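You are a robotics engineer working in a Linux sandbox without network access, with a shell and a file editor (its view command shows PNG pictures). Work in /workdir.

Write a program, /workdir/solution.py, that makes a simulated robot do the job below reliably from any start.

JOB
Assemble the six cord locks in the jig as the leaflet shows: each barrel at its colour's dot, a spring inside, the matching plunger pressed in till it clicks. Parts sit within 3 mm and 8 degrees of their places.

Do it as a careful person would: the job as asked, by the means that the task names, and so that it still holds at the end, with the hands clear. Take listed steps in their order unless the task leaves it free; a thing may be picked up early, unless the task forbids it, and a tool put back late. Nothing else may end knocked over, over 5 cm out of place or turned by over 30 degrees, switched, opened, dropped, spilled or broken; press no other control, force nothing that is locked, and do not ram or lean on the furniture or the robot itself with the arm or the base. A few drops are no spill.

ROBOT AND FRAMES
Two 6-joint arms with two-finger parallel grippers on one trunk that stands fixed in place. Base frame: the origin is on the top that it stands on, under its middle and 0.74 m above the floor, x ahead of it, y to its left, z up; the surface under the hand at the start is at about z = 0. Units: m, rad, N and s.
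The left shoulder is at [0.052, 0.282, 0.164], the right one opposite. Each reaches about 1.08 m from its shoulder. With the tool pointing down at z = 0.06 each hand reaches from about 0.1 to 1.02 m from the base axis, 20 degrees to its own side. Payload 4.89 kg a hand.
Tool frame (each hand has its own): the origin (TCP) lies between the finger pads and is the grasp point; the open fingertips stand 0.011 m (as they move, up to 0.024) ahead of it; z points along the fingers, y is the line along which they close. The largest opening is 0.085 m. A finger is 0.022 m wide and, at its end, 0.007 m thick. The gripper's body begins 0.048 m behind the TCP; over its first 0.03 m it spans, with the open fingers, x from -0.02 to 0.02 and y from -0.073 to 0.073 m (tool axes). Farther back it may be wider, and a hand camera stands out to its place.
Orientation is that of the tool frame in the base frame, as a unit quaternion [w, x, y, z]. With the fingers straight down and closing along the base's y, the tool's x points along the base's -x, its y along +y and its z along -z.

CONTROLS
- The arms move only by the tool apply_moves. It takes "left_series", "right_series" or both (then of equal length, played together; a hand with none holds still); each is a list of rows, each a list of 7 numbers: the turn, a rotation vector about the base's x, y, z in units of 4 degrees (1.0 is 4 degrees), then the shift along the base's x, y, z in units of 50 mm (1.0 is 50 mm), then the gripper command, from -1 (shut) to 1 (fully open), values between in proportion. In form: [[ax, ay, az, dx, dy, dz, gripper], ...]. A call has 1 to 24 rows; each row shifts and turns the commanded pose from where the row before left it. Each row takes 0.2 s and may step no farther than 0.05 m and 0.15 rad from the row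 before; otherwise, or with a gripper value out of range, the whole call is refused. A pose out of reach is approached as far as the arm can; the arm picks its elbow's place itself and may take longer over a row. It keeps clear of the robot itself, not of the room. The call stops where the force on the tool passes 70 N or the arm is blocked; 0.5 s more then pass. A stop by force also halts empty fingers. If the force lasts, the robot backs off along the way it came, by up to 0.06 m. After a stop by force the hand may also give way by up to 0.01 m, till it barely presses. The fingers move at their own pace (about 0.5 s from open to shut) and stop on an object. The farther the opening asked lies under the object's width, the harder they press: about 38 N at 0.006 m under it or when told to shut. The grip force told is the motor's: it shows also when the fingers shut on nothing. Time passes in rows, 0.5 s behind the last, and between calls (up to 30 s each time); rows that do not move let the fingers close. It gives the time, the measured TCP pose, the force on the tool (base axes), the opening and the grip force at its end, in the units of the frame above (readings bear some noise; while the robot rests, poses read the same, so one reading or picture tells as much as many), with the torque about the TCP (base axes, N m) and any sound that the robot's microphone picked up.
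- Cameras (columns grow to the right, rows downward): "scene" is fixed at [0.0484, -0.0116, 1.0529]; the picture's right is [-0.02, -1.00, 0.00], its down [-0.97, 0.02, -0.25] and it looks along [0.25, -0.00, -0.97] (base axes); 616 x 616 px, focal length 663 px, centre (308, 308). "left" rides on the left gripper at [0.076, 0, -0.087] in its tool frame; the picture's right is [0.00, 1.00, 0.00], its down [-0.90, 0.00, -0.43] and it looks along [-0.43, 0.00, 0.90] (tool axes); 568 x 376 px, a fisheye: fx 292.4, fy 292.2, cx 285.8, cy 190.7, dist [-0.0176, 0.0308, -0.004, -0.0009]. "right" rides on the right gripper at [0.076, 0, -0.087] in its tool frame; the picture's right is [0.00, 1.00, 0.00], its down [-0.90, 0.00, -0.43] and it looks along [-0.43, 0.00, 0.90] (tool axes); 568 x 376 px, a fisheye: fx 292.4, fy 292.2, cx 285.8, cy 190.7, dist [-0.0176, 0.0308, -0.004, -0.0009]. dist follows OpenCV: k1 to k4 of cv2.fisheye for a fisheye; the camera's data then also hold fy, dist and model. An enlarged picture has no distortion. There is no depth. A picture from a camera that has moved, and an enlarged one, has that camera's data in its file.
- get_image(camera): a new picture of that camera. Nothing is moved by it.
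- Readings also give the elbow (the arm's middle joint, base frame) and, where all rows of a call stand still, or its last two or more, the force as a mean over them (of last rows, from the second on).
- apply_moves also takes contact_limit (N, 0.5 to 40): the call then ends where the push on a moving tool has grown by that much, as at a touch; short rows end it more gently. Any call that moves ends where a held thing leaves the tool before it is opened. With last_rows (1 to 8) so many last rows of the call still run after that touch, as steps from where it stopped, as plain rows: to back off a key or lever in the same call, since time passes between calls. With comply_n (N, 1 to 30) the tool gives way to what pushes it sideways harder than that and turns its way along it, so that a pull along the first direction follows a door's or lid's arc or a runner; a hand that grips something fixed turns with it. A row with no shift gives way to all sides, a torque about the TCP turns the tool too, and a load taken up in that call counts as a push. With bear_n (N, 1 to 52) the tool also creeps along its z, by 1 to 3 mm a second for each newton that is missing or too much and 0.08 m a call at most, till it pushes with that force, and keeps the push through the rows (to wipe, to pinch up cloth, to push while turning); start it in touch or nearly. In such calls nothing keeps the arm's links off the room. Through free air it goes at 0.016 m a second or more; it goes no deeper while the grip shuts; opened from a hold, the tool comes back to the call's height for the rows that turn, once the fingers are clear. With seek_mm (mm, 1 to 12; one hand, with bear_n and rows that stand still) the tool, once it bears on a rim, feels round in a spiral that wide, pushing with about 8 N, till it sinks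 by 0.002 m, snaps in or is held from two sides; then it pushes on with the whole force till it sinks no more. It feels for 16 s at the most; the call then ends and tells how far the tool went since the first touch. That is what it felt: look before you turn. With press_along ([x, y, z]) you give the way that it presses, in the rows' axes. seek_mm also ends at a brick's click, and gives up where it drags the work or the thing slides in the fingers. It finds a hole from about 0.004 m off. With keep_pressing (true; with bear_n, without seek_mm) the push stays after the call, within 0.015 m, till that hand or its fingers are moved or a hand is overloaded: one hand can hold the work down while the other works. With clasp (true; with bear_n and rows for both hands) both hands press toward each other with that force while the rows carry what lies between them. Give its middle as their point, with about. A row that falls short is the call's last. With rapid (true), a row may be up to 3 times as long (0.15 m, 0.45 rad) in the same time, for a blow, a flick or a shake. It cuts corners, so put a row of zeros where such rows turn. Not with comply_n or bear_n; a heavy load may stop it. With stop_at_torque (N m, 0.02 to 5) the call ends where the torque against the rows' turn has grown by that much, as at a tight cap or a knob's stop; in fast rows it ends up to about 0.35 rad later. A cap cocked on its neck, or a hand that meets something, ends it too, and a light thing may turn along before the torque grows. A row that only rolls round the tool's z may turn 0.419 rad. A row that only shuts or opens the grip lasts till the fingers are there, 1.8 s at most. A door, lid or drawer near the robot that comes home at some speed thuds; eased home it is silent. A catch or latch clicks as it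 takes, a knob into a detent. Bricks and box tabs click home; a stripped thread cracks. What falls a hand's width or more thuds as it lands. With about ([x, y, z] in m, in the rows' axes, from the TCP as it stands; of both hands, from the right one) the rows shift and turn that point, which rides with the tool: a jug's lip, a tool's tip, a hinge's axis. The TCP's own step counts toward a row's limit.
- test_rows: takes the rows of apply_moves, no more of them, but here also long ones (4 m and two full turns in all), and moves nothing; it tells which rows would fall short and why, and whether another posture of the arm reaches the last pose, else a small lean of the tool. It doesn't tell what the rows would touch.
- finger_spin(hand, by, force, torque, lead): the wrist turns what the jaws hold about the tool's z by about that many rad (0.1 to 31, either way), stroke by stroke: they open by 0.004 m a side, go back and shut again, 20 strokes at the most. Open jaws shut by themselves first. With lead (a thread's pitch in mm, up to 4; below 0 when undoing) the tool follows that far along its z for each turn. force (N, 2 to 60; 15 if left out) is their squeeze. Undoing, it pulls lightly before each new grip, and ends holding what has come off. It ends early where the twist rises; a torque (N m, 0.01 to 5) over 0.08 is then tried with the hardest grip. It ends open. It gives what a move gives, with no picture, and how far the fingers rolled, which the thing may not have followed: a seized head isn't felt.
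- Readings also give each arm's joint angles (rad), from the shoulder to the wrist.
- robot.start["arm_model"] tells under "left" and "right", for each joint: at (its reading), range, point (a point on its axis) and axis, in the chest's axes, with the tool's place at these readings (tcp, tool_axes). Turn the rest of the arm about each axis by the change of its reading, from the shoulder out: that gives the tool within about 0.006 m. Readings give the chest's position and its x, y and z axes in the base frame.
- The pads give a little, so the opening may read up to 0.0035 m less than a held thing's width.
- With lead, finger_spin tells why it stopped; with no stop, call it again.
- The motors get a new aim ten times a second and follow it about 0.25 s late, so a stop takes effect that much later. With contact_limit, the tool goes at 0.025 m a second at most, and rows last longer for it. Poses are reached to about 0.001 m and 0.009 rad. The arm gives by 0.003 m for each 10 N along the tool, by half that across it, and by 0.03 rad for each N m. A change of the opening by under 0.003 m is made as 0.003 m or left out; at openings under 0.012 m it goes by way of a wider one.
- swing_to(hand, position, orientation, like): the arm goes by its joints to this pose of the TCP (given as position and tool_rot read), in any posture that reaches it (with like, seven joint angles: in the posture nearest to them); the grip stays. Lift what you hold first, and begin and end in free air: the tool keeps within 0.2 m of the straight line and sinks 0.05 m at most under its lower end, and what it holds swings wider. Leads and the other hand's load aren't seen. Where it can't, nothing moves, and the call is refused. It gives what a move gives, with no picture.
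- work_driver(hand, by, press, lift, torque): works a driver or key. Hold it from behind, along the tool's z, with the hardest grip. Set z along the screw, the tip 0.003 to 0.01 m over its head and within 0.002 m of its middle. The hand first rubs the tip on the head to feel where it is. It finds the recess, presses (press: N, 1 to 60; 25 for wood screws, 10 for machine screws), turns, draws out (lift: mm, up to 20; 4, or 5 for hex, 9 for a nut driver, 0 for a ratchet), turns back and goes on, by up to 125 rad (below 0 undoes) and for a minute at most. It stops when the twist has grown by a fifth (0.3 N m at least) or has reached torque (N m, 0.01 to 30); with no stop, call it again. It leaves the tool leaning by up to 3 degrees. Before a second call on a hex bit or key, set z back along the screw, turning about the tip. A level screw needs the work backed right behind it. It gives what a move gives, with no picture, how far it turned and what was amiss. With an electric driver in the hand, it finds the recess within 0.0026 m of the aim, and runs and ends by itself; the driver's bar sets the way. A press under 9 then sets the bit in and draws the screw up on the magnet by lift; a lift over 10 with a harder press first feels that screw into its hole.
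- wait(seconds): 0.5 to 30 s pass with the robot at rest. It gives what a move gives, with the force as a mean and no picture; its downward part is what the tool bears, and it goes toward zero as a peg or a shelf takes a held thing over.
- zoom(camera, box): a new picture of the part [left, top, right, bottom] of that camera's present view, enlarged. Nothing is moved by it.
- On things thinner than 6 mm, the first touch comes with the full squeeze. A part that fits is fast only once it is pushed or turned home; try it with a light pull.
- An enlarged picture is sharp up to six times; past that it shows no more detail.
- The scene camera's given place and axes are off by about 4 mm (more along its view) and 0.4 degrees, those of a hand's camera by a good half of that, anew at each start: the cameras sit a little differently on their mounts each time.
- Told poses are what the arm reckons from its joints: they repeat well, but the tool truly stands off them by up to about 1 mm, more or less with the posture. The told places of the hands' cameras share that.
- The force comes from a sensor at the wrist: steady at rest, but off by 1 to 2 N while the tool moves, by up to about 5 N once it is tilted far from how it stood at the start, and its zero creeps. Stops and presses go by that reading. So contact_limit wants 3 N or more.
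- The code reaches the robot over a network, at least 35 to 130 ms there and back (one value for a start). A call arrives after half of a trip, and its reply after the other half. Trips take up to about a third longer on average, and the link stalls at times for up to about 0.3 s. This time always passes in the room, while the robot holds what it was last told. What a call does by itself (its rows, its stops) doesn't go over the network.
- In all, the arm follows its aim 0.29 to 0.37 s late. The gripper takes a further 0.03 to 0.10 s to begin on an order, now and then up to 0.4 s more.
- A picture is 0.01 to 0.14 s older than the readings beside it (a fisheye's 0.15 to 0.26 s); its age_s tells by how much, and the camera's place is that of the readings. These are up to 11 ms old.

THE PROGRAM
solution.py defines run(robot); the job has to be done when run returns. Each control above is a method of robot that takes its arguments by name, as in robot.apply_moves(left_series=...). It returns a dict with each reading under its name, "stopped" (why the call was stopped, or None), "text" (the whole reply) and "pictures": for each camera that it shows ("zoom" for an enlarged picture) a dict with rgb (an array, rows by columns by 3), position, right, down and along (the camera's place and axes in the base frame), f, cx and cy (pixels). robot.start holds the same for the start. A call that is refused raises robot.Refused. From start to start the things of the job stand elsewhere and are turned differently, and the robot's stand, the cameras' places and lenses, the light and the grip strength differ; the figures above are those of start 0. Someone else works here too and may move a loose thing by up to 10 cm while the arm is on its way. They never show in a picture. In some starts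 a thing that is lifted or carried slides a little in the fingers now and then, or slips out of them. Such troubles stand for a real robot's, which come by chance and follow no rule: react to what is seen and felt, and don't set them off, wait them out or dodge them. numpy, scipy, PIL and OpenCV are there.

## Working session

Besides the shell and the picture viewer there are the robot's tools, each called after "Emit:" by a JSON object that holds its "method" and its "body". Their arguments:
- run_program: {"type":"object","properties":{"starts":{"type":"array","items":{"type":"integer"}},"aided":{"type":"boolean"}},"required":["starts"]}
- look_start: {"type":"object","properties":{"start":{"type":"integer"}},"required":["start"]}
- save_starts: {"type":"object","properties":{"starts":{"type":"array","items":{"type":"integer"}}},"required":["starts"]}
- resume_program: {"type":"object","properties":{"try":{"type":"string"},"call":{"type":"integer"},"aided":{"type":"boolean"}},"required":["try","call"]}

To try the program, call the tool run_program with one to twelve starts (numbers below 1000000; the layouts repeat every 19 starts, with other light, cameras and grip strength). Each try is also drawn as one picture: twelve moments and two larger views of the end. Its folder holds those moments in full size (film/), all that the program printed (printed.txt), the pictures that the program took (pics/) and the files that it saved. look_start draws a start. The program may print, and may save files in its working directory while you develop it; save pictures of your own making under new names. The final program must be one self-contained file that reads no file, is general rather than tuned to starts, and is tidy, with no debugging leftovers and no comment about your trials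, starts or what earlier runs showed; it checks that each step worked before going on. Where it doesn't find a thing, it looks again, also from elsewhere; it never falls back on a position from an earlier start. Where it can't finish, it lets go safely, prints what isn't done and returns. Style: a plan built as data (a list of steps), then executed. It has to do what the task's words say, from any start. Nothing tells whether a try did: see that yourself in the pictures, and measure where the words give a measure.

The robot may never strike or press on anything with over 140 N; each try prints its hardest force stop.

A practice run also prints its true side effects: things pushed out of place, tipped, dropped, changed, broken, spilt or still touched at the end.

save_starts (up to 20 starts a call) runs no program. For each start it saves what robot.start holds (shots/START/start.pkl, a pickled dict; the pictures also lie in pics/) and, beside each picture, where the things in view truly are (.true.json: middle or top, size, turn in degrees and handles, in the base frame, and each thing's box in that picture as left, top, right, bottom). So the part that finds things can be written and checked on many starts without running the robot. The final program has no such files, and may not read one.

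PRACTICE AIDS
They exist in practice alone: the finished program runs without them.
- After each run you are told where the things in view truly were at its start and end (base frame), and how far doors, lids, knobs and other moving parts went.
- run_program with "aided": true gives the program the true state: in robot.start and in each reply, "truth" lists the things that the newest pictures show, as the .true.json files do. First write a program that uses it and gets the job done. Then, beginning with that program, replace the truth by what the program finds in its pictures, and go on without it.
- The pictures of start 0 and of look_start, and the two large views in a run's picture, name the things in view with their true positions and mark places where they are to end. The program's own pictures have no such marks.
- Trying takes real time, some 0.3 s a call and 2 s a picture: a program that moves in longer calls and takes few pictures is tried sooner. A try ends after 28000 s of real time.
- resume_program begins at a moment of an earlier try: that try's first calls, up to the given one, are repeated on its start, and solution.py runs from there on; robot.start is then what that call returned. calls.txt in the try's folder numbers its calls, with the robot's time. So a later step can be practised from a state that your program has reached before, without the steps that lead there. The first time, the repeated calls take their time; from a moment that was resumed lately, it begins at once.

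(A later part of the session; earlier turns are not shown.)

```bash
cd /workdir && cat src/a_core.py src/b_body.py src/c_camera.py src/d_motion.py
```

```text
"""Assembles six cord locks in their jig: barrels, then springs, then plungers.

The hand cameras survey the table.  Each part is then looked at closely, gripped
in a way that suits both its place and its seat, measured in the fingers, set in
by feel and checked.  Units are m, rad and N; poses are 4x4 matrices.
"""
from collections import Counter
from contextlib import suppress
from dataclasses import dataclass, field, replace
from functools import lru_cache
from itertools import combinations, product

import cv2
import numpy as np
from scipy.ndimage import binary_fill_holes, map_coordinates
from scipy.spatial.transform import Rotation

MM = 1e-3
DEG = np.pi / 180
X, Y, Z = np.eye(3)


class Trouble(Exception):
    """A step went wrong in a way that a new attempt may mend."""


# ---------------------------------------------------------------- geometry

def turn(vector):
    return Rotation.from_rotvec(vector).as_matrix()


def rotvec(matrix):
    return Rotation.from_matrix(matrix).as_rotvec()


def pose(place=(0, 0, 0), axes=None):
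    out = np.eye(4)
    out[:3, 3] = place
    if axes is not None:
        out[:3, :3] = axes
    return out


def inverse(T):
    return pose(-T[:3, :3].T @ T[:3, 3], T[:3, :3].T)


def carry(T, points):
    return np.asarray(points) @ T[:3, :3].T + T[:3, 3]


def shifted(T, step):
    return pose(T[:3, 3] + step, T[:3, :3])


def unit(v):
    return v / (np.linalg.norm(v, axis=-1, keepdims=True) + 1e-12)


def cross(a, b):
    return np.array([a[1] * b[2] - a[2] * b[1], a[2] * b[0] - a[0] * b[2], a[0] * b[1] - a[1] * b[0]])


def wrap(angle):
    return (angle + np.pi) % (2 * np.pi) - np.pi


def heading(v):
    return np.arctan2(v[1], v[0])


def apart(a, b):
    """Distance of two places as seen from above."""
    return float(np.hypot(a[0] - b[0], a[1] - b[1]))


def tool_axes(yaw, lean=0.0):
    """Fingers down, camera toward -x at yaw 0.  A positive lean raises the camera's side."""
    return turn(Z * yaw) @ turn(Y * lean) @ np.diag([-1.0, 1.0, -1.0])


@dataclass
class Box:
    """An obstacle: a box with rounded edges."""
    frame: np.ndarray
    half: tuple
    radius: float = 0.0

    def distance(self, points):
        return Crowd([self]).distances(points)[0].reshape(np.shape(points)[:-1])

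    def corners(self):
        signs = np.array([[x, y, z] for x in (-1, 1) for y in (-1, 1) for z in (-1, 1)])
        return carry(self.frame, signs * self.half)


def capsule(a, b, radius):
    a, b = np.asarray(a, float), np.asarray(b, float)
    z = unit(b - a)
    x = unit(cross(z, X if abs(z[0]) < 0.9 else Y))
    return Box(pose((a + b) / 2, np.c_[x, cross(z, x), z]), (radius, radius, np.linalg.norm(b - a) / 2 + radius), radius)


class Crowd:
    """Many boxes, asked all at once."""

    def __init__(self, boxes):
        self.frames = np.array([box.frame for box in boxes])
        self.halves = np.array([box.half for box in boxes])[:, None]
        self.radii = np.array([box.radius for box in boxes])[:, None]

    def distances(self, points, which=slice(None)):
        frames, radii = self.frames[which], self.radii[which]
        q = np.abs((points - frames[:, None, :3, 3]) @ frames[:, :3, :3]) - self.halves[which] + radii[..., None]
        return np.linalg.norm(np.maximum(q, 0), axis=-1) + np.minimum(q.max(-1), 0) - radii

    def clearance(self, balls, far=0.03):
        """The least gap to these balls (rows of x, y, z, radius), capped at far."""
        middle = (balls[:, :3].min(0) + balls[:, :3].max(0)) / 2
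        spread = np.max(np.linalg.norm(balls[:, :3] - middle, axis=1) + balls[:, 3])
        near = self.distances(middle)[:, 0] < spread + far
        return float(np.min(self.distances(balls[:, :3], near) - balls[:, 3], initial=far))


def balls_along(a, b, radius, spacing):
    count = max(2, int(np.ceil(np.linalg.norm(np.subtract(b, a)) / spacing)) + 1)
    return np.c_[np.linspace(a, b, count), np.full(count, radius)]


def carry_balls(T, balls):
    return np.c_[carry(T, balls[:, :3]), balls[:, 3]]


# ---------------------------------------------------------------- the robot's shape

SIDE = {"left": 1, "right": -1}
OTHER = {"left": "right", "right": "left"}
FULL_GAP = 0.085
PAD_HALF, PAD_LENGTH, PAD_THICK, PAD_CORNER = 0.011, 0.03735, 0.0066, 0.0048
UPPER_ARM, FOREARM, ARM_OFFSET, WRIST_LINK, TOOL_LENGTH, SHOULDER_Z = 0.425, 0.392, 0.134, 0.1, 0.242, 0.163
JOINT_RANGE = np.array([[-2.96, 2.96], [-1.65, 1.95], [0.04, 2.86], [-1.15, 4.76], [0.0, 2.96], [-3.05, 3.05]])
MAST = [Box(pose((0, 0, 0.02)), (0.05, 0.05, 0.06), 0.04),
        Box(pose((-0.025, 0, 0.089)), (0.095, 0.026, 0.011)),
        capsule((0, 0, 0.1), (-0.165, 0, 0.85), 0.02),
        Box(pose((-0.12, 0, 0.88)), (0.08, 0.07, 0.07), 0.02)]


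def tip(gap):
    """How far the fingertips stand ahead of the TCP at this opening."""
    return np.sqrt(0.0575 ** 2 - (gap / 2 - 0.0057) ** 2) - 0.0331


def pad_outline(gap):
    """The corners of a pad's face as (x, z) in the tool frame."""
    arc = np.linspace(0, np.pi / 2, 6)
    corner = np.c_[PAD_HALF - PAD_CORNER * (1 - np.cos(arc)), tip(gap) - PAD_CORNER * (1 - np.sin(arc))]
    root = tip(gap) - PAD_LENGTH
    return np.vstack([[[PAD_HALF, root]], corner, corner[::-1] * [-1, 1], [[-PAD_HALF, root]]])


@lru_cache(maxsize=None)
def hand_balls(gap):
    """The gripper and its camera as balls in the tool frame."""
    y, end, outline = gap / 2, tip(gap), pad_outline(gap)
    finger = [balls_along((a[0], face, a[1]), (b[0], face, b[1]), 0, 0.005)
              for a, b in zip(outline, outline[1:]) for face in (y, y + PAD_THICK)]
    for x in (-0.0045, 0.0045):
        finger.append(balls_along((x, y + 0.0095, end - 0.007), (x, y + 0.0095, end - 0.04), 0.0035, 0.005))
    for x in (-0.013, 0, 0.013):
        finger.append(balls_along((x, y + 0.007, end - 0.044), (x, 0.013, -0.064), 0.0075, 0.01))
    for x in (-0.008, 0.008):
        finger.append(balls_along((x, y + 0.025, end - 0.05), (x, 0.056 + 0.09 * gap, -0.076 - 0.2 * gap), 0.008, 0.01))
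    finger = np.vstack(finger)
    body = [balls_along((0, -0.022, -0.068), (0, 0.022, -0.068), 0.022, 0.015),
            balls_along((0, 0, -0.11), (0, 0, -0.15), 0.043, 0.02),
            balls_along((0.082, -0.006, -0.099), (0.082, 0.006, -0.099), 0.019, 0.012),
            balls_along((0.04, 0, -0.12), (0.07, 0, -0.105), 0.009, 0.01),
            balls_along((-0.044, 0, -0.092), (-0.044, 0, -0.11), 0.021, 0.01)]
    return np.vstack([finger, finger * [1, -1, 1, 1], *body])


def arm_base(name):
    return np.array([0.06, 0.42 * SIDE[name], 0])


def arm_posture(name, T):
    """Joint angles and link capsules (from, to, radius) for a tool pose, or None out of reach."""
    side, base = SIDE[name], arm_base(name)
    along = T[:3, 2]
    wrist = T[:3, 3] - TOOL_LENGTH * along
    if apart(wrist, base) < ARM_OFFSET + 0.01:
        return None
    azimuth = heading(wrist - base) + side * np.arcsin(ARM_OFFSET / apart(wrist, base))
    out = np.array([np.cos(azimuth), np.sin(azimuth), 0])
    inward = -side * cross(Z, out)
    link = unit(-side * cross(along, inward))
    hub = base + Z * SHOULDER_Z
    reach = wrist - WRIST_LINK * link - hub
    r, h = reach @ out, reach[2]
    bend = (r * r + h * h - UPPER_ARM ** 2 - FOREARM ** 2) / (2 * UPPER_ARM * FOREARM)
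    if abs(bend) > 1:
        return None
    elbow = np.arccos(bend)
    lift = np.arctan2(r, h) - np.arctan2(FOREARM * np.sin(elbow), UPPER_ARM + FOREARM * bend)
    pitch = lift + elbow - np.arctan2(-link[2], link @ out)
    roll = side * np.arctan2(cross(link, T[:3, 0]) @ along, -link @ T[:3, 0])
    joints = np.array([-side * wrap(azimuth), lift, elbow, wrap(pitch - 1.8) + 1.8,
                       np.arccos(np.clip(along @ inward, -1, 1)), roll])
    knee = hub + UPPER_ARM * (np.sin(lift) * out + np.cos(lift) * Z)
    root = hub + r * out + h * Z
    links = [(base + 0.06 * Z, hub + 0.02 * Z, 0.062),
             (hub + 0.04 * inward, hub + 0.15 * inward, 0.062),
             (hub + 0.138 * inward, knee + 0.138 * inward, 0.052),
             (knee + 0.02 * inward, knee + 0.15 * inward, 0.06),
             (knee + 0.007 * inward, root + 0.007 * inward, 0.042),
             (root - 0.01 * inward, root + 0.12 * inward, 0.042),
             (root + ARM_OFFSET * inward - 0.015 * link, wrist, 0.042),
             (wrist - 0.02 * along, wrist + 0.09 * along, 0.042)]
    return joints, links


def joint_margin(joints):
    return float(min(np.min(joints - JOINT_RANGE[:, 0]), np.min(JOINT_RANGE[:, 1] - joints)))


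def body_solids(tools):
    """Convex solids that cover the mast and the arms' lower links, for these tool poses."""
    globe = unit(np.array([v for v in product((-1, 0, 1), repeat=3) if any(v)], float)) * 1.1
    rim = turn(np.outer(np.arange(16), Z) * np.pi / 8) @ X
    solids = [MAST[1].corners(), np.vstack([0.047 * rim, 0.04 * rim + 0.03 * Z])]
    for name, T in tools.items():
        solids.append(arm_base(name) + np.vstack([0.078 * rim, 0.065 * rim + 0.1 * Z]))
        solids += [np.vstack([a + radius * globe, b + radius * globe]) for a, b, radius in arm_posture(name, T)[1][:4]]
    return solids


def link_balls(links):
    share = np.linspace(0, 1, 9)[:, None]
    return np.vstack([np.c_[a + share * (b - a), np.full(len(share), radius)] for a, b, radius in links])


def link_gap(balls, links):
    """The least gap between balls and links."""
    gaps = []
    for a, b, radius in links:
        share = np.clip((balls[:, :3] - a) @ (b - a) / ((b - a) @ (b - a)), 0, 1)
        gaps.append(np.min(np.linalg.norm(balls[:, :3] - a - share[:, None] * (b - a), axis=1) - balls[:, 3]) - radius)
    return min(gaps)


# ---------------------------------------------------------------- cameras

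CAMERA_TILT = np.arctan2(0.4305, 0.9026)
CAMERA_MOUNT = pose((0.076, 0, -0.087), turn(Y * -CAMERA_TILT) @ np.array([Y, -X, Z]).T)


class View:
    """A picture, the place of the camera that took it, and the hand that carried the camera."""

    def __init__(self, picture, tool, mount, gap, focus=None):
        self.picture, self.tool, self.mount, self.gap = picture, tool, mount, gap
        self.rgb = picture["rgb"]
        self.size = np.array(self.rgb.shape[1::-1])
        self.focal = np.array([picture["f"], picture.get("fy", picture["f"])])
        self.centre = np.array([picture["cx"], picture["cy"]])
        self.warp = None
        if picture.get("model") == "fisheye":
            angle = np.linspace(0, 1.45, 146)
            self.warp = angle, angle * np.polyval([*picture["dist"][::-1], 1], angle ** 2)
        self.frame = tool @ mount
        self.eye = self.frame[:3, 3]
        self.focus = self.at_height(self.size / 2, 0) if focus is None else focus
        self.body, self.layers = [], {}

    def project(self, points):
        p = (np.asarray(points) - self.eye) @ self.frame[:3, :3]
        if self.warp is None:
            return self.centre + self.focal * p[..., :2] / np.maximum(p[..., 2:], 1e-3)
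        side = np.linalg.norm(p[..., :2], axis=-1, keepdims=True) + 1e-12
        return self.centre + self.focal * p[..., :2] / side * np.interp(np.arctan2(side, p[..., 2:]), *self.warp)

    def rays(self, pixels):
        p = (np.asarray(pixels, float) - self.centre) / self.focal
        ahead = np.ones_like(p[..., :1])
        if self.warp is not None:
            side = np.linalg.norm(p, axis=-1, keepdims=True) + 1e-12
            angle = np.interp(side, *self.warp[::-1])
            p, ahead = p / side * np.sin(angle), np.cos(angle)
        return unit(np.concatenate([p, ahead], -1)) @ self.frame[:3, :3].T

    def at_height(self, pixels, z):
        """Where the rays through these pixels come down to the height z."""
        rays = self.rays(pixels)
        return self.eye + rays * (z - self.eye[2]) / np.minimum(rays[..., 2:], -1e-3)

    def scale(self, point):
        """Pixels per metre at this point."""
        across = unit(cross(self.frame[:3, 1], point - self.eye))
        return float(np.linalg.norm(self.project(point + MM * across) - self.project(point))) / MM

    def shows(self, pixels, margin=0):
        return np.all((pixels >= margin) & (pixels <= self.size - 1 - margin), axis=-1)

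    def mask(self, solids, grow=0):
        """The pixels that these convex solids (arrays of corners) cover."""
        out = np.zeros(self.rgb.shape[:2], np.uint8)
        for solid in solids:
            ahead = solid[(solid - self.eye) @ self.frame[:3, 2] > 0.01]
            if len(ahead) > 2:
                hull = cv2.convexHull(np.clip(self.project(ahead), -2e4, 2e4).astype(np.float32))
                cv2.fillConvexPoly(out, np.round(hull * 8).astype(np.int32), 1, cv2.LINE_8, 3)
        if grow:
            out = cv2.dilate(out, cv2.getStructuringElement(cv2.MORPH_ELLIPSE, (2 * grow + 1,) * 2))
        return out

    def sample(self, image, pixels):
        where = [pixels[..., 1], pixels[..., 0]]
        if image.ndim == 2:
            return map_coordinates(image, where, order=1, mode="nearest", output=np.float32)
        return np.stack([self.sample(image[..., k], pixels) for k in range(image.shape[2])], -1)


# ---------------------------------------------------------------- moving the hands

ROW_SHIFT, ROW_TURN, MOST_ROWS = 0.05, 4 * DEG, 24
STRIDE, SWIVEL = 0.04, 0.14


def split_yaw(axes):
    """A tool orientation as a yaw and the tilt (a rotation vector) that is left."""
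    yaw = heading(axes[:, 1]) - np.pi / 2
    return yaw, rotvec(turn(Z * -yaw) @ axes @ tool_axes(0).T)


def line(a, b, laps=0, stride=STRIDE):
    """Poses from a (left out) to b, a row apart; the yaw goes so many laps the long way round."""
    (yaw, tilt), (end_yaw, end_tilt) = split_yaw(a[:3, :3]), split_yaw(b[:3, :3])
    spin = wrap(end_yaw - yaw) + 2 * np.pi * laps
    step = b[:3, 3] - a[:3, 3]
    count = int(max(np.linalg.norm(step) / stride, np.hypot(spin, np.linalg.norm(end_tilt - tilt)) / SWIVEL)) + 1
    return [pose(a[:3, 3] + s * step, turn(Z * (yaw + s * spin)) @ turn(tilt + s * (end_tilt - tilt)) @ tool_axes(0))
            for s in np.arange(1, count + 1) / count]


class Hand:
    """One arm with its gripper and camera."""

    def __init__(self, robot, name, readings):
        self.robot, self.name, self.readings = robot, name, readings
        self.lens = robot.start["pictures"][name]
        self.mount = CAMERA_MOUNT
        self.aim = self.pose
        self.asked = FULL_GAP
        self.snaps = 0
        self.rested = True

    def read(self, what):
        return self.readings[f"{self.name}_{what}"]

    @property
    def pose(self):
        w, *xyz = self.read("tool_rot")
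        return pose(self.read("position"), Rotation.from_quat([*xyz, w]).as_matrix())

    @property
    def gap(self):
        return self.read("finger_gap")

    def send(self, rows, **options):
        grip = float(np.clip(2 * self.asked / FULL_GAP - 1, -1, 1))
        series = [[*map(float, row), grip] for row in rows]
        reply = self.robot.apply_moves(**{f"{self.name}_series": series}, **options)
        self.readings.update(reply)
        self.snaps += "snap" in str(reply.get("heard"))
        self.rested = False
        return reply

    def follow(self, poses, **options):
        """Goes through the poses, or as far as it gets."""
        for first in range(0, len(poses), MOST_ROWS):
            rows = []
            for T in poses[first:first + MOST_ROWS]:
                rows.append([*rotvec(T[:3, :3] @ self.aim[:3, :3].T) / ROW_TURN, *(T[:3, 3] - self.aim[:3, 3]) / ROW_SHIFT])
                self.aim = T
            stopped = self.send(rows, **options)["stopped"]
            if stopped or not self.is_at(self.aim):
                self.rest()
                if stopped or not self.is_at(self.aim):
                    self.aim = self.pose
                    return

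    def is_at(self, T, slack=3 * MM):
        error = inverse(T) @ self.pose
        return np.linalg.norm(error[:3, 3]) < slack and np.linalg.norm(rotvec(error[:3, :3])) < 2 * DEG

    def move(self, T, stride=STRIDE, **options):
        self.follow(line(self.aim, T, stride=stride), **options)

    def grip(self, gap):
        if gap != self.asked:
            self.asked = gap
            self.send([[0] * 6])

    def rest(self):
        if not self.rested:
            reply = self.robot.wait(seconds=0.5)
            self.readings.update(reply)
            self.snaps += "snap" in str(reply.get("heard"))
            self.rested = True

    def blind_view(self, tool=None):
        """What the camera would cover from this pose, without a picture taken."""
        return View(self.lens, self.pose if tool is None else tool, self.mount, self.gap)

    def look(self, points=None):
        """A picture: the whole of it, or enlarged to hold these points."""
        self.rest()
        if points is None:
            picture = self.robot.get_image(camera=self.name)["pictures"][self.name]
        else:
            view = self.blind_view()
            pixels = view.project(points)
            half = np.clip(np.ptp(pixels, axis=0).max() / 2, view.size[0] / 12, view.size[1] / 2 - 1)
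            middle = np.clip((pixels.min(0) + pixels.max(0)) / 2, half, view.size - half)
            box = [int(v) for v in (*(middle - half), *(middle + half))]
            picture = self.robot.zoom(camera=self.name, box=box)["pictures"]["zoom"]
        told = Rotation.from_matrix(np.c_[picture["right"], picture["down"], picture["along"]]).as_matrix()
        tool = pose(self.read("position"), told @ CAMERA_MOUNT[:3, :3].T)
        return View(picture, tool, self.mount, self.gap, None if points is None else np.mean(points, 0))


def viewpoint(point, yaw, slant, distance):
    """The tool pose whose camera sees the point clear of the fingers, this far off the plumb line."""
    off_axis = 13 * DEG
    axes = tool_axes(yaw, off_axis - slant)
    sight = axes @ [-np.sin(off_axis), 0, np.cos(off_axis)]
    return pose(point - distance * sight - axes @ CAMERA_MOUNT[:3, 3], axes)


def park_pose(name, inward=0.0):
    """High above the table, the shoulder turned inward by this angle."""
    azimuth = -SIDE[name] * inward
    return pose(arm_base(name) + turn(Z * azimuth) @ [0.32, -SIDE[name] * ARM_OFFSET, 0.58], tool_axes(azimuth))
```

```bash
cd /workdir && cat src/e_fit.py src/f_parts.py
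```

```text
# ---------------------------------------------------------------- fitting outlines to pictures

COLOURS = ("red", "blue", "yellow")


def smooth(image, sigma):
    return cv2.GaussianBlur(image, (0, 0), sigma)


def disc(radius):
    return cv2.getStructuringElement(cv2.MORPH_ELLIPSE, (2 * int(round(radius)) + 1,) * 2)


def stuff(view, name):
    """How much each pixel looks like this material: from 0 (not at all) to 1."""
    if name not in view.layers:
        rgb = smooth(view.rgb.astype(np.float32), 0.8)
        total = rgb.sum(-1) + 12
        warm, cool = (rgb[..., 0] - rgb[..., 1]) / total, (rgb[..., 2] - rgb[..., 1]) / total
        if name == "dark":
            score = np.log(700 / total) / 2.5
        else:
            score = {"red": (warm - abs(cool) - 0.04) / 0.18,
                     "blue": (cool - 0.04) / 0.14,
                     "yellow": (-cool - 0.9 * abs(warm - 0.03) - 0.06) / 0.09,
                     "wood": np.minimum((warm - 0.02) / 0.045, (0.08 - abs(warm + cool)) / 0.04)}[name]
        if name in COLOURS:
            solid = score > 0.5
            score = score + (binary_fill_holes(solid) & ~solid) * 9
        view.layers[name] = np.clip(score, 0, 1).astype(np.float32)
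    return view.layers[name]


def outline(view, solids, count):
    """Points along the outline of joined convex solids, and their outward normals in the picture."""
    hulls = []
    for solid in solids:
        pixels = view.project(solid)
        order = cv2.convexHull(pixels.astype(np.float32), returnPoints=False)[:, 0]
        edges = np.roll(pixels[order], -1, 0) - pixels[order]
        hulls.append((solid[order], pixels[order], edges, unit(edges[:, ::-1] * [1, -1])))
    spacing = sum(np.linalg.norm(hull[2], axis=1).sum() for hull in hulls) / count
    points, normals = [], []
    for hull in hulls:
        corners, _, edges, outward = hull
        run = np.r_[0, np.cumsum(np.linalg.norm(edges, axis=1))]
        place = np.interp(np.arange(spacing / 2, run[-1], spacing), run, np.arange(len(run)))
        edge = place.astype(int)
        on_edge = corners[edge] + (place - edge)[:, None] * (corners[(edge + 1) % len(corners)] - corners[edge])
        free = np.ones(len(edge), bool)
        for other in hulls:
            if other is not hull:
                free &= (view.project(on_edge) @ other[3].T - np.sum(other[1] * other[3], 1)).max(1) > 0.5
        points.append(on_edge[free])
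        normals.append(outward[edge][free])
    return np.vstack(points), np.vstack(normals)


def find_edges(view, score, pixels, normals, reach):
    """Along each normal: how far out the score falls most steeply, and by how much."""
    step = max(1.0, reach / 12)
    offsets = np.arange(-int(reach / step) - 3, int(reach / step) + 4) * step
    profile = view.sample(score, pixels[:, None] + offsets[:, None] * normals[:, None])
    fall = (profile[:, :-4] + profile[:, 1:-3] - profile[:, 3:-1] - profile[:, 4:]) / 2
    offsets = offsets[2:-2]
    best = 1 + np.argmax((fall * (1 - 0.5 * (offsets / reach) ** 2))[:, 1:-1], axis=1)
    before, peak, after = (fall[np.arange(len(best)), best + k] for k in (-1, 0, 1))
    between = np.clip((before - after) / np.minimum(2 * (before - 2 * peak + after), -1e-6), -0.5, 0.5)
    return offsets[best] + between * step, peak


@dataclass
class Sight:
    """Convex solids (in a thing's own frame) that a view should show where the score is high."""
    view: View
    solids: list
    score: np.ndarray
    hidden: np.ndarray = None


def fit(T, sights, freedom, axes=None, reach=4 * MM):
    """Moves a thing till its outlines lie on the pictures' edges.

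    The freedom is how far it may be off T: three shifts and three turns along the axes.
    Returns its pose and the share of its visible outline that met an edge.
    """
    axes = np.eye(3) if axes is None else axes
    freedom, change, share = np.maximum(freedom, 1e-7), np.zeros(6), 0.0
    start = T
    for part in (1, 1, 0.7, 0.5, 0.35, 0.25, 0, 0, 0):
        lhs, rhs, met = np.diag(freedom ** -2.0), -change / freedom ** 2, []
        for sight in sights:
            view, scale = sight.view, sight.view.scale(T[:3, 3])
            points, normals = outline(view, [carry(T, solid) for solid in sight.solids], 120)
            pixels = view.project(points)
            seen = view.shows(pixels, 4)
            if sight.hidden is not None:
                seen &= view.sample(sight.hidden, pixels) < 0.01
            if seen.sum() < 6:
                continue
            points, normals, pixels = points[seen], normals[seen], pixels[seen]
            blur = max(0.7, 0.15 * MM * scale)
            span = max(part * reach * scale, 4 * blur)
            miss, fall = find_edges(view, sight.score, pixels, normals, span)
            push = np.stack([np.sum((view.project(points + 1e-4 * axis) - pixels) * normals, 1) for axis in axes.T], 1) / 1e-4
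            jacobian = np.c_[push, np.cross((points - T[:3, 3]) @ axes, push)]
            weight = np.clip(fall / 0.15 - 0.3, 0, 1) / (1 + (3 * miss / span) ** 2) / (6 * blur ** 2)
            # Blur makes a whole outline seem a little wider or narrower; that says nothing of its distance.
            swell = weight / (weight.sum() + (0.3 * MM * scale) ** -2)
            lhs += jacobian.T @ (weight[:, None] * (jacobian - swell @ jacobian))
            rhs += jacobian.T @ (weight * (miss - swell @ miss))
            met.append((fall > 0.08) & (abs(miss - swell @ miss) < 2.2 * blur))
        if not met:
            return T, 0.0
        share = float(np.concatenate(met).mean())
        change += np.linalg.solve(lhs, rhs)
        T = pose(start[:3, 3] + axes @ change[:3], turn(axes @ change[3:]) @ start[:3, :3])
    return T, share


def pad_solids(gap):
    return [np.array([(x, side * y, z) for x, z in pad_outline(gap) for y in (gap / 2, gap / 2 + PAD_THICK)])
            for side in (1, -1)]


def finger_solids(gap):
    """Roughly what the fingers hide from their own camera, in the tool frame."""
    end, y = tip(gap), gap / 2
    finger = [[(x, y + dy, z) for x in (-0.012, 0.012) for dy in (0, 0.015) for z in (end, end - 0.04)],
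              [(x, side, z) for x in (-0.021, 0.021) for side, z in
               ((y, end - 0.038), (y + 0.035, end - 0.038), (0.075, -0.065), (0.0, -0.065))]]
    return [np.array(solid) * [1, side, 1] for solid in finger for side in (1, -1)]


def behind_fingers(view, grow=4):
    return view.mask([carry(view.tool, solid) for solid in finger_solids(view.gap)], grow)


def measure_mount(view):
    """The camera's true place on the hand, from where it sees the open finger pads; and the fit's share."""
    end, y = tip(view.gap), view.gap / 2
    backs = [np.array([(x, side * (y + dy), z) for x in (-0.004, 0.014) for dy in (0.0045, 0.03) for z in (end - 0.004, end - 0.05)])
             for side in (1, -1)]
    hidden = view.mask([carry(view.tool, back) for back in backs])
    sight = Sight(view, pad_solids(view.gap), stuff(view, "dark"), hidden)
    T, share = fit(view.tool, [sight], [6 * MM] * 3 + [0] * 3, view.tool[:3, :3], reach=9 * MM)
    return inverse(T) @ view.tool @ view.mount, share


# ---------------------------------------------------------------- the parts

def oval(long, short, *heights, power=2.5):
    """The corners of an upright oval prism; sizes in mm."""
    angle = np.linspace(0, 2 * np.pi, 32, endpoint=False)
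    ring = np.c_[np.cos(angle), np.sin(angle)]
    ring = np.sign(ring) * abs(ring) ** (2 / power) * [long / 2, short / 2]
    return np.vstack([np.c_[ring, np.full(len(ring), z)] for z in heights]) * MM


def tipped(angle, roll=0):
    """A part with its top tipped toward +x by this many degrees, after a roll about its axis."""
    return turn(Y * angle * DEG) @ turn(Z * roll * DEG)


@dataclass(eq=False)
class Kind:
    """A sort of part.  In its own frame z points up as assembled and x along the oval's length."""
    name: str
    solids: list
    half: np.ndarray
    rests: list         # the ways in which it can rest on a flat top
    racked: float       # the height of its middle in its tray or rack
    seated: float       # and in the jig
    handle: tuple       # the stretch of its axis that the pads should hold
    drops: tuple        # how far above its seat it may be let go
    mouth: float        # the height of the rim that it goes through

    def height(self, axes):
        """How high its middle lies over what it rests on."""
        return -np.min(np.vstack(self.solids) @ axes[2])


BARREL = Kind("barrel", [oval(19.9, 14.9, -13.2, 13.4)], np.array([10, 7.5, 13.5]) * MM,
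              [tipped(0), tipped(90, 90), tipped(90)], racked=17.5 * MM, seated=25.5 * MM,
              handle=(2 * MM, 13 * MM), drops=(0,), mouth=22 * MM)
SPRING = Kind("spring", [oval(8, 8, -8, 8, power=2)], np.array([4, 4, 8]) * MM,
              [tipped(0), tipped(90, 90)], racked=17 * MM, seated=22 * MM,
              handle=(3.5 * MM, 8 * MM), drops=(15.5 * MM, 17 * MM, 18.5 * MM), mouth=39 * MM)
PLUNGER = Kind("plunger", [np.vstack([oval(18.5, 13.5, 11.5), oval(19.9, 14.9, 10.8, 3.5)]),
                           np.vstack([oval(14.5, 9.4, 3.5, -10.2), oval(12, 7, -11.5)])], np.array([10, 7.5, 11.5]) * MM,
               [tipped(80, 90), tipped(78), tipped(180), tipped(0)], racked=16.5 * MM, seated=41.5 * MM,
               handle=(3.5 * MM, 11 * MM), drops=(1 * MM, 2.5 * MM), mouth=39 * MM)
KINDS = (BARREL, SPRING, PLUNGER)


@dataclass(eq=False)
class Part:
    """A part and its pose.  It shows only above its floor; a sure one needs no closer look."""
    kind: Kind
    colour: str
    pose: np.ndarray
    floor: float = 0.0
    sure: bool = False
    quality: float = 0.0

    @property
    def place(self):
        return self.pose[:3, 3]

    @property
    def upright(self):
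        return self.pose[2, 2] > 0.95

    def solids(self):
        """What shows of it, in the base frame."""
        return [np.maximum(carry(self.pose, solid), [-9, -9, self.floor]) for solid in self.kind.solids]

    def box(self):
        return Box(self.pose, self.kind.half, 0.4 * self.kind.half.min())

    def sight(self, view, score, hidden=None):
        return Sight(view, [carry(inverse(self.pose), solid) for solid in self.solids()], score, hidden)

    def __str__(self):
        return f"{self.colour} {self.kind.name}"


def wire(view, grey):
    """How much each pixel looks like a spring: curly and, off grey things, bluer than its ground."""
    mm = MM * view.scale(view.focus)
    rgb = view.rgb.astype(np.float32)
    light = np.log(rgb.sum(-1) + 60)
    down, across = np.gradient((smooth(light, max(0.8, 0.15 * mm)) - smooth(light, max(1.6, 0.4 * mm))) * max(1, 0.2 * mm))
    a, b, c = (smooth(square, mm) for square in (across * across, across * down, down * down))
    curly = np.sqrt(np.maximum((a + c) / 2 - np.hypot((a - c) / 2, b), 0))
    curly -= 1.5 * np.median(curly)
    rgb = smooth(rgb, max(1.0, 0.25 * mm))
    cool = (rgb[..., 2] - rgb[..., :2].mean(-1)) / (rgb.sum(-1) + 12)
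    bluer = cool - cv2.morphologyEx(smooth(cool, mm), cv2.MORPH_OPEN, np.ones((int(13 * mm) | 1,) * 2))
    steel = np.min([(bluer - 0.002) / 0.008, (cool + 0.1) / 0.04, (curly - 0.002) / 0.005], 0)
    steel = cv2.morphologyEx(np.clip(steel, 0, 1), cv2.MORPH_CLOSE, disc(2.5 * mm))
    coil = np.clip((curly - 0.005) / 0.015, 0, 1) * (mm > 3)
    return np.where(grey, cv2.morphologyEx(coil, cv2.MORPH_OPEN, disc(2 * mm)), steel) if grey.any() else steel


def match(view, score, hidden, guesses, reach):
    """Slides each guessed part over the score, up to reach.  Returns the one that explains most of it."""
    scale = view.scale(guesses[0].place)
    shrink = min(1.0, 2000 / scale)
    slide, half = int(reach * scale * shrink), int(0.02 * scale * shrink)

    def crop(image, middle):
        to_crop = np.c_[np.eye(2) * shrink, slide + half - middle * shrink]
        return cv2.warpAffine(image, to_crop, (2 * (slide + half) + 1,) * 2)

    middle = view.project(guesses[0].place)
    gain = crop(((2 * score - 1) * (hidden == 0)).astype(np.float32), middle)
    best = (-np.inf,)
    for guess in guesses:
        stamp = np.zeros((2 * half + 1,) * 2, np.uint8)
        own = view.project(guess.place)
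        for solid in guess.solids():
            hull = cv2.convexHull(((view.project(solid) - own) * shrink + half).astype(np.float32))
            cv2.fillConvexPoly(stamp, np.round(hull * 8).astype(np.int32), 1, cv2.LINE_8, 3)
        _, top, _, at = cv2.minMaxLoc(cv2.matchTemplate(gain, stamp.astype(np.float32), cv2.TM_CCORR))
        top *= 1 if guess.sure else 0.85
        if top > best[0]:
            best = top, guess, middle + (np.array(at) - slide) / shrink, top / max(1, stamp.sum())
    _, guess, pixel, quality = best
    return replace(guess, pose=pose(view.at_height(pixel, guess.place[2]), guess.pose[:3, :3]), quality=quality)
```

```bash
cd /workdir && cat src/g_table.py src/h_close.py
```

```text
# ---------------------------------------------------------------- what stands on the table

PITCH, SEAT_COUNT = 0.045, 6
PLATE_TOP, RING_TOP, RING_OFFSET, RACK_TOP, TRAY_FLOOR = 0.012, 0.022, 0.023, 0.016, 0.004
DOTS = np.array([[0, (k - 2.5) * PITCH, PLATE_TOP] for k in range(SEAT_COUNT)])
TRAY_PLACES = np.array([[x * PITCH, y * PITCH, BARREL.racked] for x in (-1, 0, 1) for y in (-0.5, 0.5)])
LEAFLET_ICONS = np.array([[x, y + 0.038 * k, z] for x, y, z in ((0.066, 0.08, 0.113), (0.132, -0.055, 0.227))
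                          for k in range(3)])
RACKS = {PLUNGER: (0.15, 0.09), SPRING: (0.23, 0.044)}
TABLE_NEAR, TABLE_FAR, TABLE_SIDE = -0.06, 0.7, 0.66


def block(frame, x, y, length, width, height, radius=0.0):
    """A box that stands on the table at (x, y) of the frame."""
    return Box(frame @ pose((x, y, height / 2)), np.array([length, width, height]) / 2, radius)


def blobs(mask):
    """The middles and pixel counts of a mask's patches."""
    _, _, stats, middles = cv2.connectedComponentsWithStats(mask.astype(np.uint8))
    return zip(middles[1:], stats[1:, cv2.CC_STAT_AREA])


def spots(views, colours, z, least, most):
    """Where patches of these colours lie if they are at the height z; least and most are areas in square mm."""
    found = []
    for view, colour in product(views, colours):
        for pixel, count in blobs(stuff(view, colour) > 0.3):
            if count > 12:
                point = view.at_height(pixel, z)
                if least < count / (MM * view.scale(point)) ** 2 < most:
                    found.append(point)
    return np.reshape(found, (-1, 3))


def constellation(model, seen, slack, needed):
    """The pose on the table that lays the model's points on most of their spots, or None."""
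    model, seen = model[:, 0] + 1j * model[:, 1], [s[:, 0] + 1j * s[:, 1] for s in seen]
    best, best_score = None, 0
    for i, j in combinations(range(len(model)), 2):
        spans = seen[j][None] - seen[i][:, None]
        for a, b in np.argwhere(abs(abs(spans) - abs(model[j] - model[i])) < slack):
            laid = seen[i][a] + (model - model[i]) * np.exp(1j * np.angle(spans[a, b] / (model[j] - model[i])))
            nearest = np.array([s[np.argmin(abs(s - p))] if len(s) else np.inf for s, p in zip(seen, laid)])
            hit = abs(nearest - laid) < slack
            score = np.sum(1 - 0.5 * abs(nearest - laid)[hit] / slack)
            if hit.sum() >= needed and score > best_score:
                best, best_score = (model[hit], nearest[hit]), score
    if best is None:
        return None
    own, found = best
    yaw = np.angle(np.sum((found - found.mean()) * np.conj(own - own.mean())))
    origin = found.mean() - own.mean() * np.exp(1j * yaw)
    return pose((origin.real, origin.imag, 0), turn(Z * yaw))


def mean_stuff(views, name, points):
    """A material's score at these points, as a mean over the views that show them."""
    total, count = np.zeros(points.shape[:-1]), np.zeros(points.shape[:-1])
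    for view in views:
        pixels = view.project(points)
        shown = view.shows(pixels, 2)
        shown[shown] = view.sample(behind_fingers(view), pixels[shown]) < 0.5
        total[shown] += view.sample(stuff(view, name), pixels[shown])
        count += shown
    return total / np.maximum(count, 1)


@dataclass(eq=False)
class Seat:
    """A ring of the jig, the colour of its dot and the kinds of parts that are in it."""
    index: int
    colour: str
    holds: list = field(default_factory=list)
    clicked: bool = False

    def frame(self, jig, kind):
        """The pose of a part of this kind when it is home."""
        return jig @ pose((RING_OFFSET, DOTS[self.index, 1], kind.seated), turn(Z * np.pi / 2))

    def dot(self, view, hidden):
        return Sight(view, [oval(12, 12, 0, power=2) + DOTS[self.index]], stuff(view, self.colour), hidden)

    def colour_of(self, kind):
        return "steel" if kind is SPRING else self.colour

    def __str__(self):
        return f"seat {self.index + 1} ({self.colour})"


class Table:
    """All that is known of the things on the table."""

    def __init__(self):
        self.jig = self.leaflet = self.tray = None
        self.racks, self.seats, self.parts = {}, [], []

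    def find_leaflet(self, views):
        seen = [spots(views, [colour], icon[2], 70, 400) for icon, colour in zip(LEAFLET_ICONS, 2 * COLOURS)]
        frame = constellation(LEAFLET_ICONS, seen, 10 * MM, 5)
        if frame is not None:
            self.leaflet = Box(frame @ pose(axes=turn(Y * 30 * DEG)) @ pose((0.075, 0, 0.15)), np.array([0.078, 0.213, 0.158]))

    def find_jig(self, views):
        row = constellation(DOTS, [spots(views, COLOURS, PLATE_TOP, 60, 170)] * SEAT_COUNT, 3 * MM, SEAT_COUNT)
        if row is not None:
            rings = np.vstack([oval(21, 26, RING_TOP / MM) + [RING_OFFSET, y, 0] for y in DOTS[:, 1]])
            self.jig = max((row, row @ pose(axes=turn(Z * np.pi))), key=lambda T: mean_stuff(views, "dark", carry(T, rings)).mean())
            scores = [mean_stuff(views, colour, carry(self.jig, DOTS)) for colour in COLOURS]
            self.seats = [Seat(k, COLOURS[best]) for k, best in enumerate(np.argmax(scores, 0))]

    def find_racks(self, views):
        cell = 2 * MM
        grid = np.stack(np.meshgrid(np.arange(0, TABLE_FAR, cell), np.arange(-TABLE_SIDE, TABLE_SIDE, cell), RACK_TOP), -1)[:, :, 0]
        wood = cv2.morphologyEx(np.uint8(mean_stuff(views, "wood", grid) > 0.55), cv2.MORPH_OPEN, disc(2))
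        for contour in cv2.findContours(wood, cv2.RETR_EXTERNAL, cv2.CHAIN_APPROX_SIMPLE)[0]:
            corners = cv2.boxPoints(cv2.minAreaRect(contour)) * cell + grid[0, 0, :2]
            short, long = sorted((corners[1] - corners[0], corners[2] - corners[1]), key=np.linalg.norm)
            for kind, size in RACKS.items():
                if np.allclose([np.linalg.norm(long), np.linalg.norm(short)], size, atol=0.014):
                    self.racks[kind] = block(pose((*corners.mean(0), 0), turn(Z * heading(long))), 0, 0, *size, RACK_TOP)

    def find_tray(self, views):
        seen = [p for p in spots(views, COLOURS, BARREL.racked, 200, 650) if self.support(p) == 0]
        frame = constellation(TRAY_PLACES, [np.reshape(seen, (-1, 3))] * len(TRAY_PLACES), 5 * MM, 5)
        if frame is not None:
            self.tray = frame

    def jig_boxes(self):
        return [block(self.jig, 0.019, 0, 0.058, 0.298, PLATE_TOP), block(self.jig, 0.019, 0, 0.024, 0.338, 3 * MM),
                *(block(self.jig, 0.019, y, 0.01, 0.01, 6 * MM) for y in (-0.159, 0.159))]

    def tray_boxes(self):
        if self.tray is None:
            return []
        return [block(self.tray, 0, 0, 0.18, 0.13, TRAY_FLOOR),
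                *(block(self.tray, x, 0, 0.005, 0.13, 0.012) for x in (-0.0875, 0.0875)),
                *(block(self.tray, 0, y, 0.18, 0.005, 0.012) for y in (-0.0625, 0.0625))]

    def rings(self):
        return [block(self.jig, RING_OFFSET, y, 0.025, 0.03, RING_TOP, 2 * MM) for y in DOTS[:, 1]]

    def seated(self, *seats):
        """The barrels and plungers in these seats, or in all."""
        return [Part(kind, seat.colour, seat.frame(self.jig, kind), RING_TOP)
                for seat in seats or self.seats for kind in seat.holds if kind is not SPRING]

    def obstacles(self, but=None):
        """All that a hand could run into, the table's top included."""
        boxes = [Box(pose((0, 0, -0.5)), np.array([2, 2, 0.5])), *self.racks.values(), *self.tray_boxes()]
        boxes += [self.leaflet] if self.leaflet else []
        boxes += self.jig_boxes() + self.rings() if self.seats else []
        return boxes + [part.box() for part in self.parts + self.seated() if part is not but]

    def support(self, point):
        """The height of the flat top on which a thing at this place would rest."""
        tops = self.jig_boxes()[:2] + self.tray_boxes()[:1] + list(self.racks.values())
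        return max([2 * box.half[2] for box in tops if box.distance(np.array([point[0], point[1], MM])) < 0], default=0)

    def evidence(self, view, colour):
        """The score for parts of this colour in a view, and the mask of what in it is no loose part."""
        mm = MM * view.scale(view.focus)
        solids = view.body + ([self.leaflet.corners()] if self.leaflet else [])
        solids += [solid for part in self.seated() for solid in part.solids()]
        dots = [carry(self.jig, oval(12, 12, 0, power=2) + DOTS[seat.index]) for seat in self.seats if colour in (seat.colour, "steel")]
        hidden = behind_fingers(view) | view.mask(solids + dots, int(2 * mm))
        if colour in COLOURS:
            return stuff(view, colour), hidden
        rings = [carry(self.jig, oval(25, 30, PLATE_TOP / MM, RING_TOP / MM) + [RING_OFFSET, y, 0]) for y in DOTS[:, 1]]
        painted = np.max([stuff(view, name) for name in COLOURS], 0) > 0.4
        hidden |= view.mask(rings, int(mm)) | cv2.dilate(np.uint8(painted), disc(1.5 * mm))
        return wire(view, view.mask([box.corners() for box in self.jig_boxes() + self.tray_boxes()], int(2 * mm))), hidden

    def guesses(self, view, pixel, kind, colour):
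        """For each way in which a part could rest so as to show at this pixel: the part in all its turns."""
        floor = self.support(view.at_height(pixel, 0.018))
        ways = [(axes, floor + kind.height(axes), False) for axes in kind.rests]
        if kind in self.racks and self.racks[kind].distance(view.at_height(pixel, 0.022) - 0.01 * Z) < 0:
            ways = [(tipped(0), kind.racked, True), *ways]
        elif (kind, floor) in ((BARREL, TRAY_FLOOR), (SPRING, 0)):
            ways[0] = (*ways[0][:2], True)
        elif floor == TRAY_FLOOR and len(self.seated()) < SEAT_COUNT:
            ways = []
        for axes, z, usual in ways:
            level = abs(axes[2, 2]) > 0.95
            count = (1 if kind is SPRING else 10) if level else (24 if kind is PLUNGER else 12)
            yield [Part(kind, colour, pose(view.at_height(pixel, z), turn(Z * yaw) @ axes), floor, usual)
                   for yaw in np.linspace(0, np.pi * (2 if count == 24 else 1), count, endpoint=False)]

    def detect(self, view, colour):
        """The loose parts of this colour that a view shows."""
        score, hidden = self.evidence(view, colour)
        kinds, least = ([BARREL, PLUNGER], 130) if colour in COLOURS else ([SPRING], 25)
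        left, found = score * (hidden == 0), []
        for pixel, count in blobs(left > 0.5):
            point = view.at_height(pixel, 0.01)
            scale = view.scale(point)
            area = count / (MM * scale) ** 2
            on_table = TABLE_NEAR < point[0] < TABLE_FAR and abs(point[1]) < TABLE_SIDE
            while least < area < 1300 and on_table and view.shows(pixel, 0.012 * scale):
                guesses = [guess for kind in kinds for way in self.guesses(view, pixel, kind, colour) for guess in way]
                part = match(view, left, hidden, guesses, np.sqrt(area) * MM * 0.6)
                if part.quality < 0.35:
                    break
                covered = view.mask(part.solids(), int(MM * scale))
                left, area = left * (covered == 0), area - covered.sum() / (MM * scale) ** 2
                found.append(part)
        return found

    def notice(self, view):
        """Adds the parts that a view shows to the known ones."""
        for colour in (*COLOURS, "steel"):
            for part in self.detect(view, colour):
                same = [known for known in self.parts if known.colour == colour and apart(known.place, part.place) < 8 * MM]
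                if all(part.quality > known.quality for known in same):
                    self.parts = [known for known in self.parts if known not in same] + [part]


# ---------------------------------------------------------------- close looks

def around(point, half):
    return Box(pose(point), np.full(3, half)).corners()


def evidence_for(table, part, view):
    """The score for a part in a view, and the mask of what could hide it or be taken for it."""
    score, hidden = table.evidence(view, part.colour)
    toward = unit(view.eye - part.place)
    others = [solid for other in table.parts if other is not part and
              (other.colour == part.colour or (other.place - part.place) @ toward > 0) for solid in other.solids()]
    walls = [box.corners() for box in (*table.racks.values(), *table.jig_boxes()[:1], *table.tray_boxes()[1:], *table.rings())
             if 2 * box.half[2] > part.floor + MM and box.distance(part.place + toward * [MM, MM, 0]) < box.distance(part.place)]
    return score, hidden | view.mask(others, int(2 * MM * view.scale(part.place))) | view.mask(walls)


def overlap(part, views, evidence):
    """How well the part's outline and the patches in the views cover each other, from 0 to 1."""
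    both = either = 0
    for view, (score, hidden) in zip(views, evidence):
        inside, patch = view.mask(part.solids()) > 0, score > 0.3
        near = view.mask([around(view.focus, 0.014)]) > hidden
        both += np.sum(inside & patch & near)
        either += np.sum((inside | patch) & near)
    return both / max(either, 1)


def crossing(eyes, points):
    """Where the lines from the eyes through the points come closest to each other."""
    across = [np.eye(3) - np.outer(ray, ray) for ray in unit(np.subtract(points, eyes))]
    return np.linalg.solve(sum(across), sum(matrix @ eye for matrix, eye in zip(across, eyes)))


def identify(table, part, views):
    """What lies near the part's place and how, from two views.  Its quality tells how well that fits."""
    evidence = [evidence_for(table, part, view) for view in views]
    found = []
    for kind in [SPRING] if part.kind is SPRING else [BARREL, PLUNGER]:
        for way in table.guesses(views[0], views[0].project(part.place), kind, part.colour):
            way = [replace(guess, pose=pose((*part.place[:2], guess.place[2]), guess.pose[:3, :3])) for guess in way]
            matches = [match(view, *seen, way, 0.012) for view, seen in zip(views, evidence)]
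            place = crossing([view.eye for view in views], [guess.place for guess in matches])
            for guess in matches:
                for resting, start in ((True, (*place[:2], guess.place[2])), (False, place)):
                    guess = replace(guess, pose=pose(start, guess.pose[:3, :3]))
                    found.append((overlap(guess, views, evidence), resting, guess))
    results = []
    for _, resting, guess in sorted(found, key=lambda entry: -entry[0])[:8]:
        if resting:
            roll = 0.1 if abs(guess.pose[2, 2]) < 0.9 else 0
            freedom, axes = [3 * MM, 3 * MM, 0.2 * MM, roll, 0, 0.3], turn(Z * heading(guess.pose[:3, 2] + 1e-9 * X))
        else:
            freedom, axes = [3 * MM] * 3 + [0.2] * 3, None
        T, _ = fit(guess.pose, [guess.sight(view, *seen) for view, seen in zip(views, evidence)], freedom, axes, reach=3 * MM)
        guess = replace(guess, pose=T, sure=True)
        results.append(replace(guess, quality=overlap(guess, views, evidence) - (0 if resting else 0.1 if guess.kind is SPRING else 0.025)))
    return max(results, key=lambda guess: guess.quality, default=replace(part, quality=0.0))


def refit(table, part, view):
    """The part as a view from just above it shows it.  Its quality tells whether it is still there."""
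    score, hidden = evidence_for(table, part, view)
    turns = (0,) if part.kind is SPRING and part.upright else (0, 8, -8, 16, -16)
    guess = match(view, score, hidden, [replace(part, pose=pose(part.place, turn(Z * angle * DEG) @ part.pose[:3, :3])) for angle in turns], 7 * MM)
    T, _ = fit(guess.pose, [guess.sight(view, score, hidden)], [2 * MM, 2 * MM, 0.1 * MM, 0, 0, 0.15 * (len(turns) > 1)], reach=2.5 * MM)
    guess = replace(guess, pose=T)
    inside = view.mask(guess.solids()) > hidden
    return replace(guess, quality=float(np.sum(score[inside] > 0.3) / max(inside.sum(), 0.2 * view.mask(guess.solids()).sum(), 1)))


def in_fingers(table, part, held, view):
    """Where a held part sits in the tool frame, and the share of its outline that shows this."""
    guess = replace(part, pose=view.tool @ held, floor=0.0)
    hidden = behind_fingers(view)
    if part.kind is SPRING:
        score = wire(view, np.ones_like(hidden))
    else:
        score, hidden = table.evidence(view, part.colour)
    T, share = fit(guess.pose, [guess.sight(view, score, hidden)], [1 * MM, 0.3 * MM, 1 * MM, 0, 0.04, 0.05], view.tool[:3, :3], reach=5 * MM)
    return inverse(view.tool) @ T, share


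def seat_in_view(table, seat, view, load):
    """How the seat has to be shifted to agree with a view from just above it, past the load's solids."""
    near = [other for other in table.seats if abs(other.index - seat.index) <= 1]
    grow = int(1.5 * MM * view.scale(view.focus))
    hidden = behind_fingers(view) | view.mask(load, grow)
    standing = {other: view.mask([solid for part in table.seated(other) for solid in part.solids()], grow) for other in near}
    covered = hidden | np.max(list(standing.values()), 0) | view.mask([ring.corners() for ring in table.rings()])
    sights = [other.dot(view, covered) for other in near]
    if BARREL in seat.holds:
        barrel = table.seated(seat)[0]
        hidden = hidden | np.max([standing[other] for other in near if other is not seat], 0)
        hidden |= view.mask([carry(table.jig, sight.solids[0]) for sight in sights], grow) & ~view.mask(barrel.solids())
        hidden |= view.mask([carry(barrel.pose, oval(23, 18, -5, -1))], grow) & ~view.mask([carry(barrel.pose, oval(24, 19, 5, 16))])
        sights.append(Sight(view, [carry(inverse(table.jig), solid) for solid in barrel.solids()], stuff(view, seat.colour), hidden))
    T, share = fit(table.jig, sights, [1.5 * MM, 1.5 * MM, 0.3 * MM, 0, 0, 0.003], reach=4 * MM)
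    home = inverse(table.jig) @ seat.frame(table.jig, BARREL)
    return ((T @ home)[:3, 3] - (table.jig @ home)[:3, 3]) * [1, 1, 0] * (share > 0.4), share


def seat_content(table, seat, view):
    """The topmost part that a view from straight above shows in a seat, if it sits there as it should."""
    barrel = Part(BARREL, seat.colour, seat.frame(table.jig, BARREL), BARREL.seated + 12 * MM)
    T, share = fit(barrel.pose, [barrel.sight(view, stuff(view, seat.colour))], [2 * MM, 2 * MM, 0, 0, 0, 0.1], reach=3 * MM)
    angle = np.linspace(0, 2 * np.pi, 48, endpoint=False)
    circle = np.c_[np.cos(angle), np.sin(angle), np.zeros(48)]
    rgb = smooth(view.rgb.astype(np.float32), 1.0)

    def shade(points):
        return view.sample(rgb, view.project(carry(T, points)))

    rim, middle = np.median(shade(oval(18.4, 13.4, 13.4)), 0), np.median(shade(2.5 * MM * circle + 13.4 * MM * Z), 0)
    centres = np.array(list(product(np.arange(-4, 4.1, 0.4), np.arange(-2, 2.1, 0.4), [4.5]))) * MM
    inner, on, outer = (shade(centres[:, None] + radius * MM * circle)[..., np.argmin(rim)] for radius in (2.5, 3.6, 4.7))
    ring = np.max(np.mean(np.clip(on - np.maximum(inner, outer), -10, 10), 1))
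    off = apart(T[:3, 3], barrel.place), np.linalg.norm(rotvec(T[:3, :3] @ barrel.pose[:3, :3].T))
    DEBUG(f'content {seat.index} share {share:.2f} off {off[0] * 1000:.1f} {off[1] / DEG:.0f} dark {middle.max() / rim.max():.2f} ring {ring:.1f}')
    if share < 0.6 or off[0] > 3 * MM or off[1] > 8 * DEG:
        return None
    return PLUNGER if middle.max() > 0.75 * rim.max() else SPRING if ring > 2 else BARREL
```

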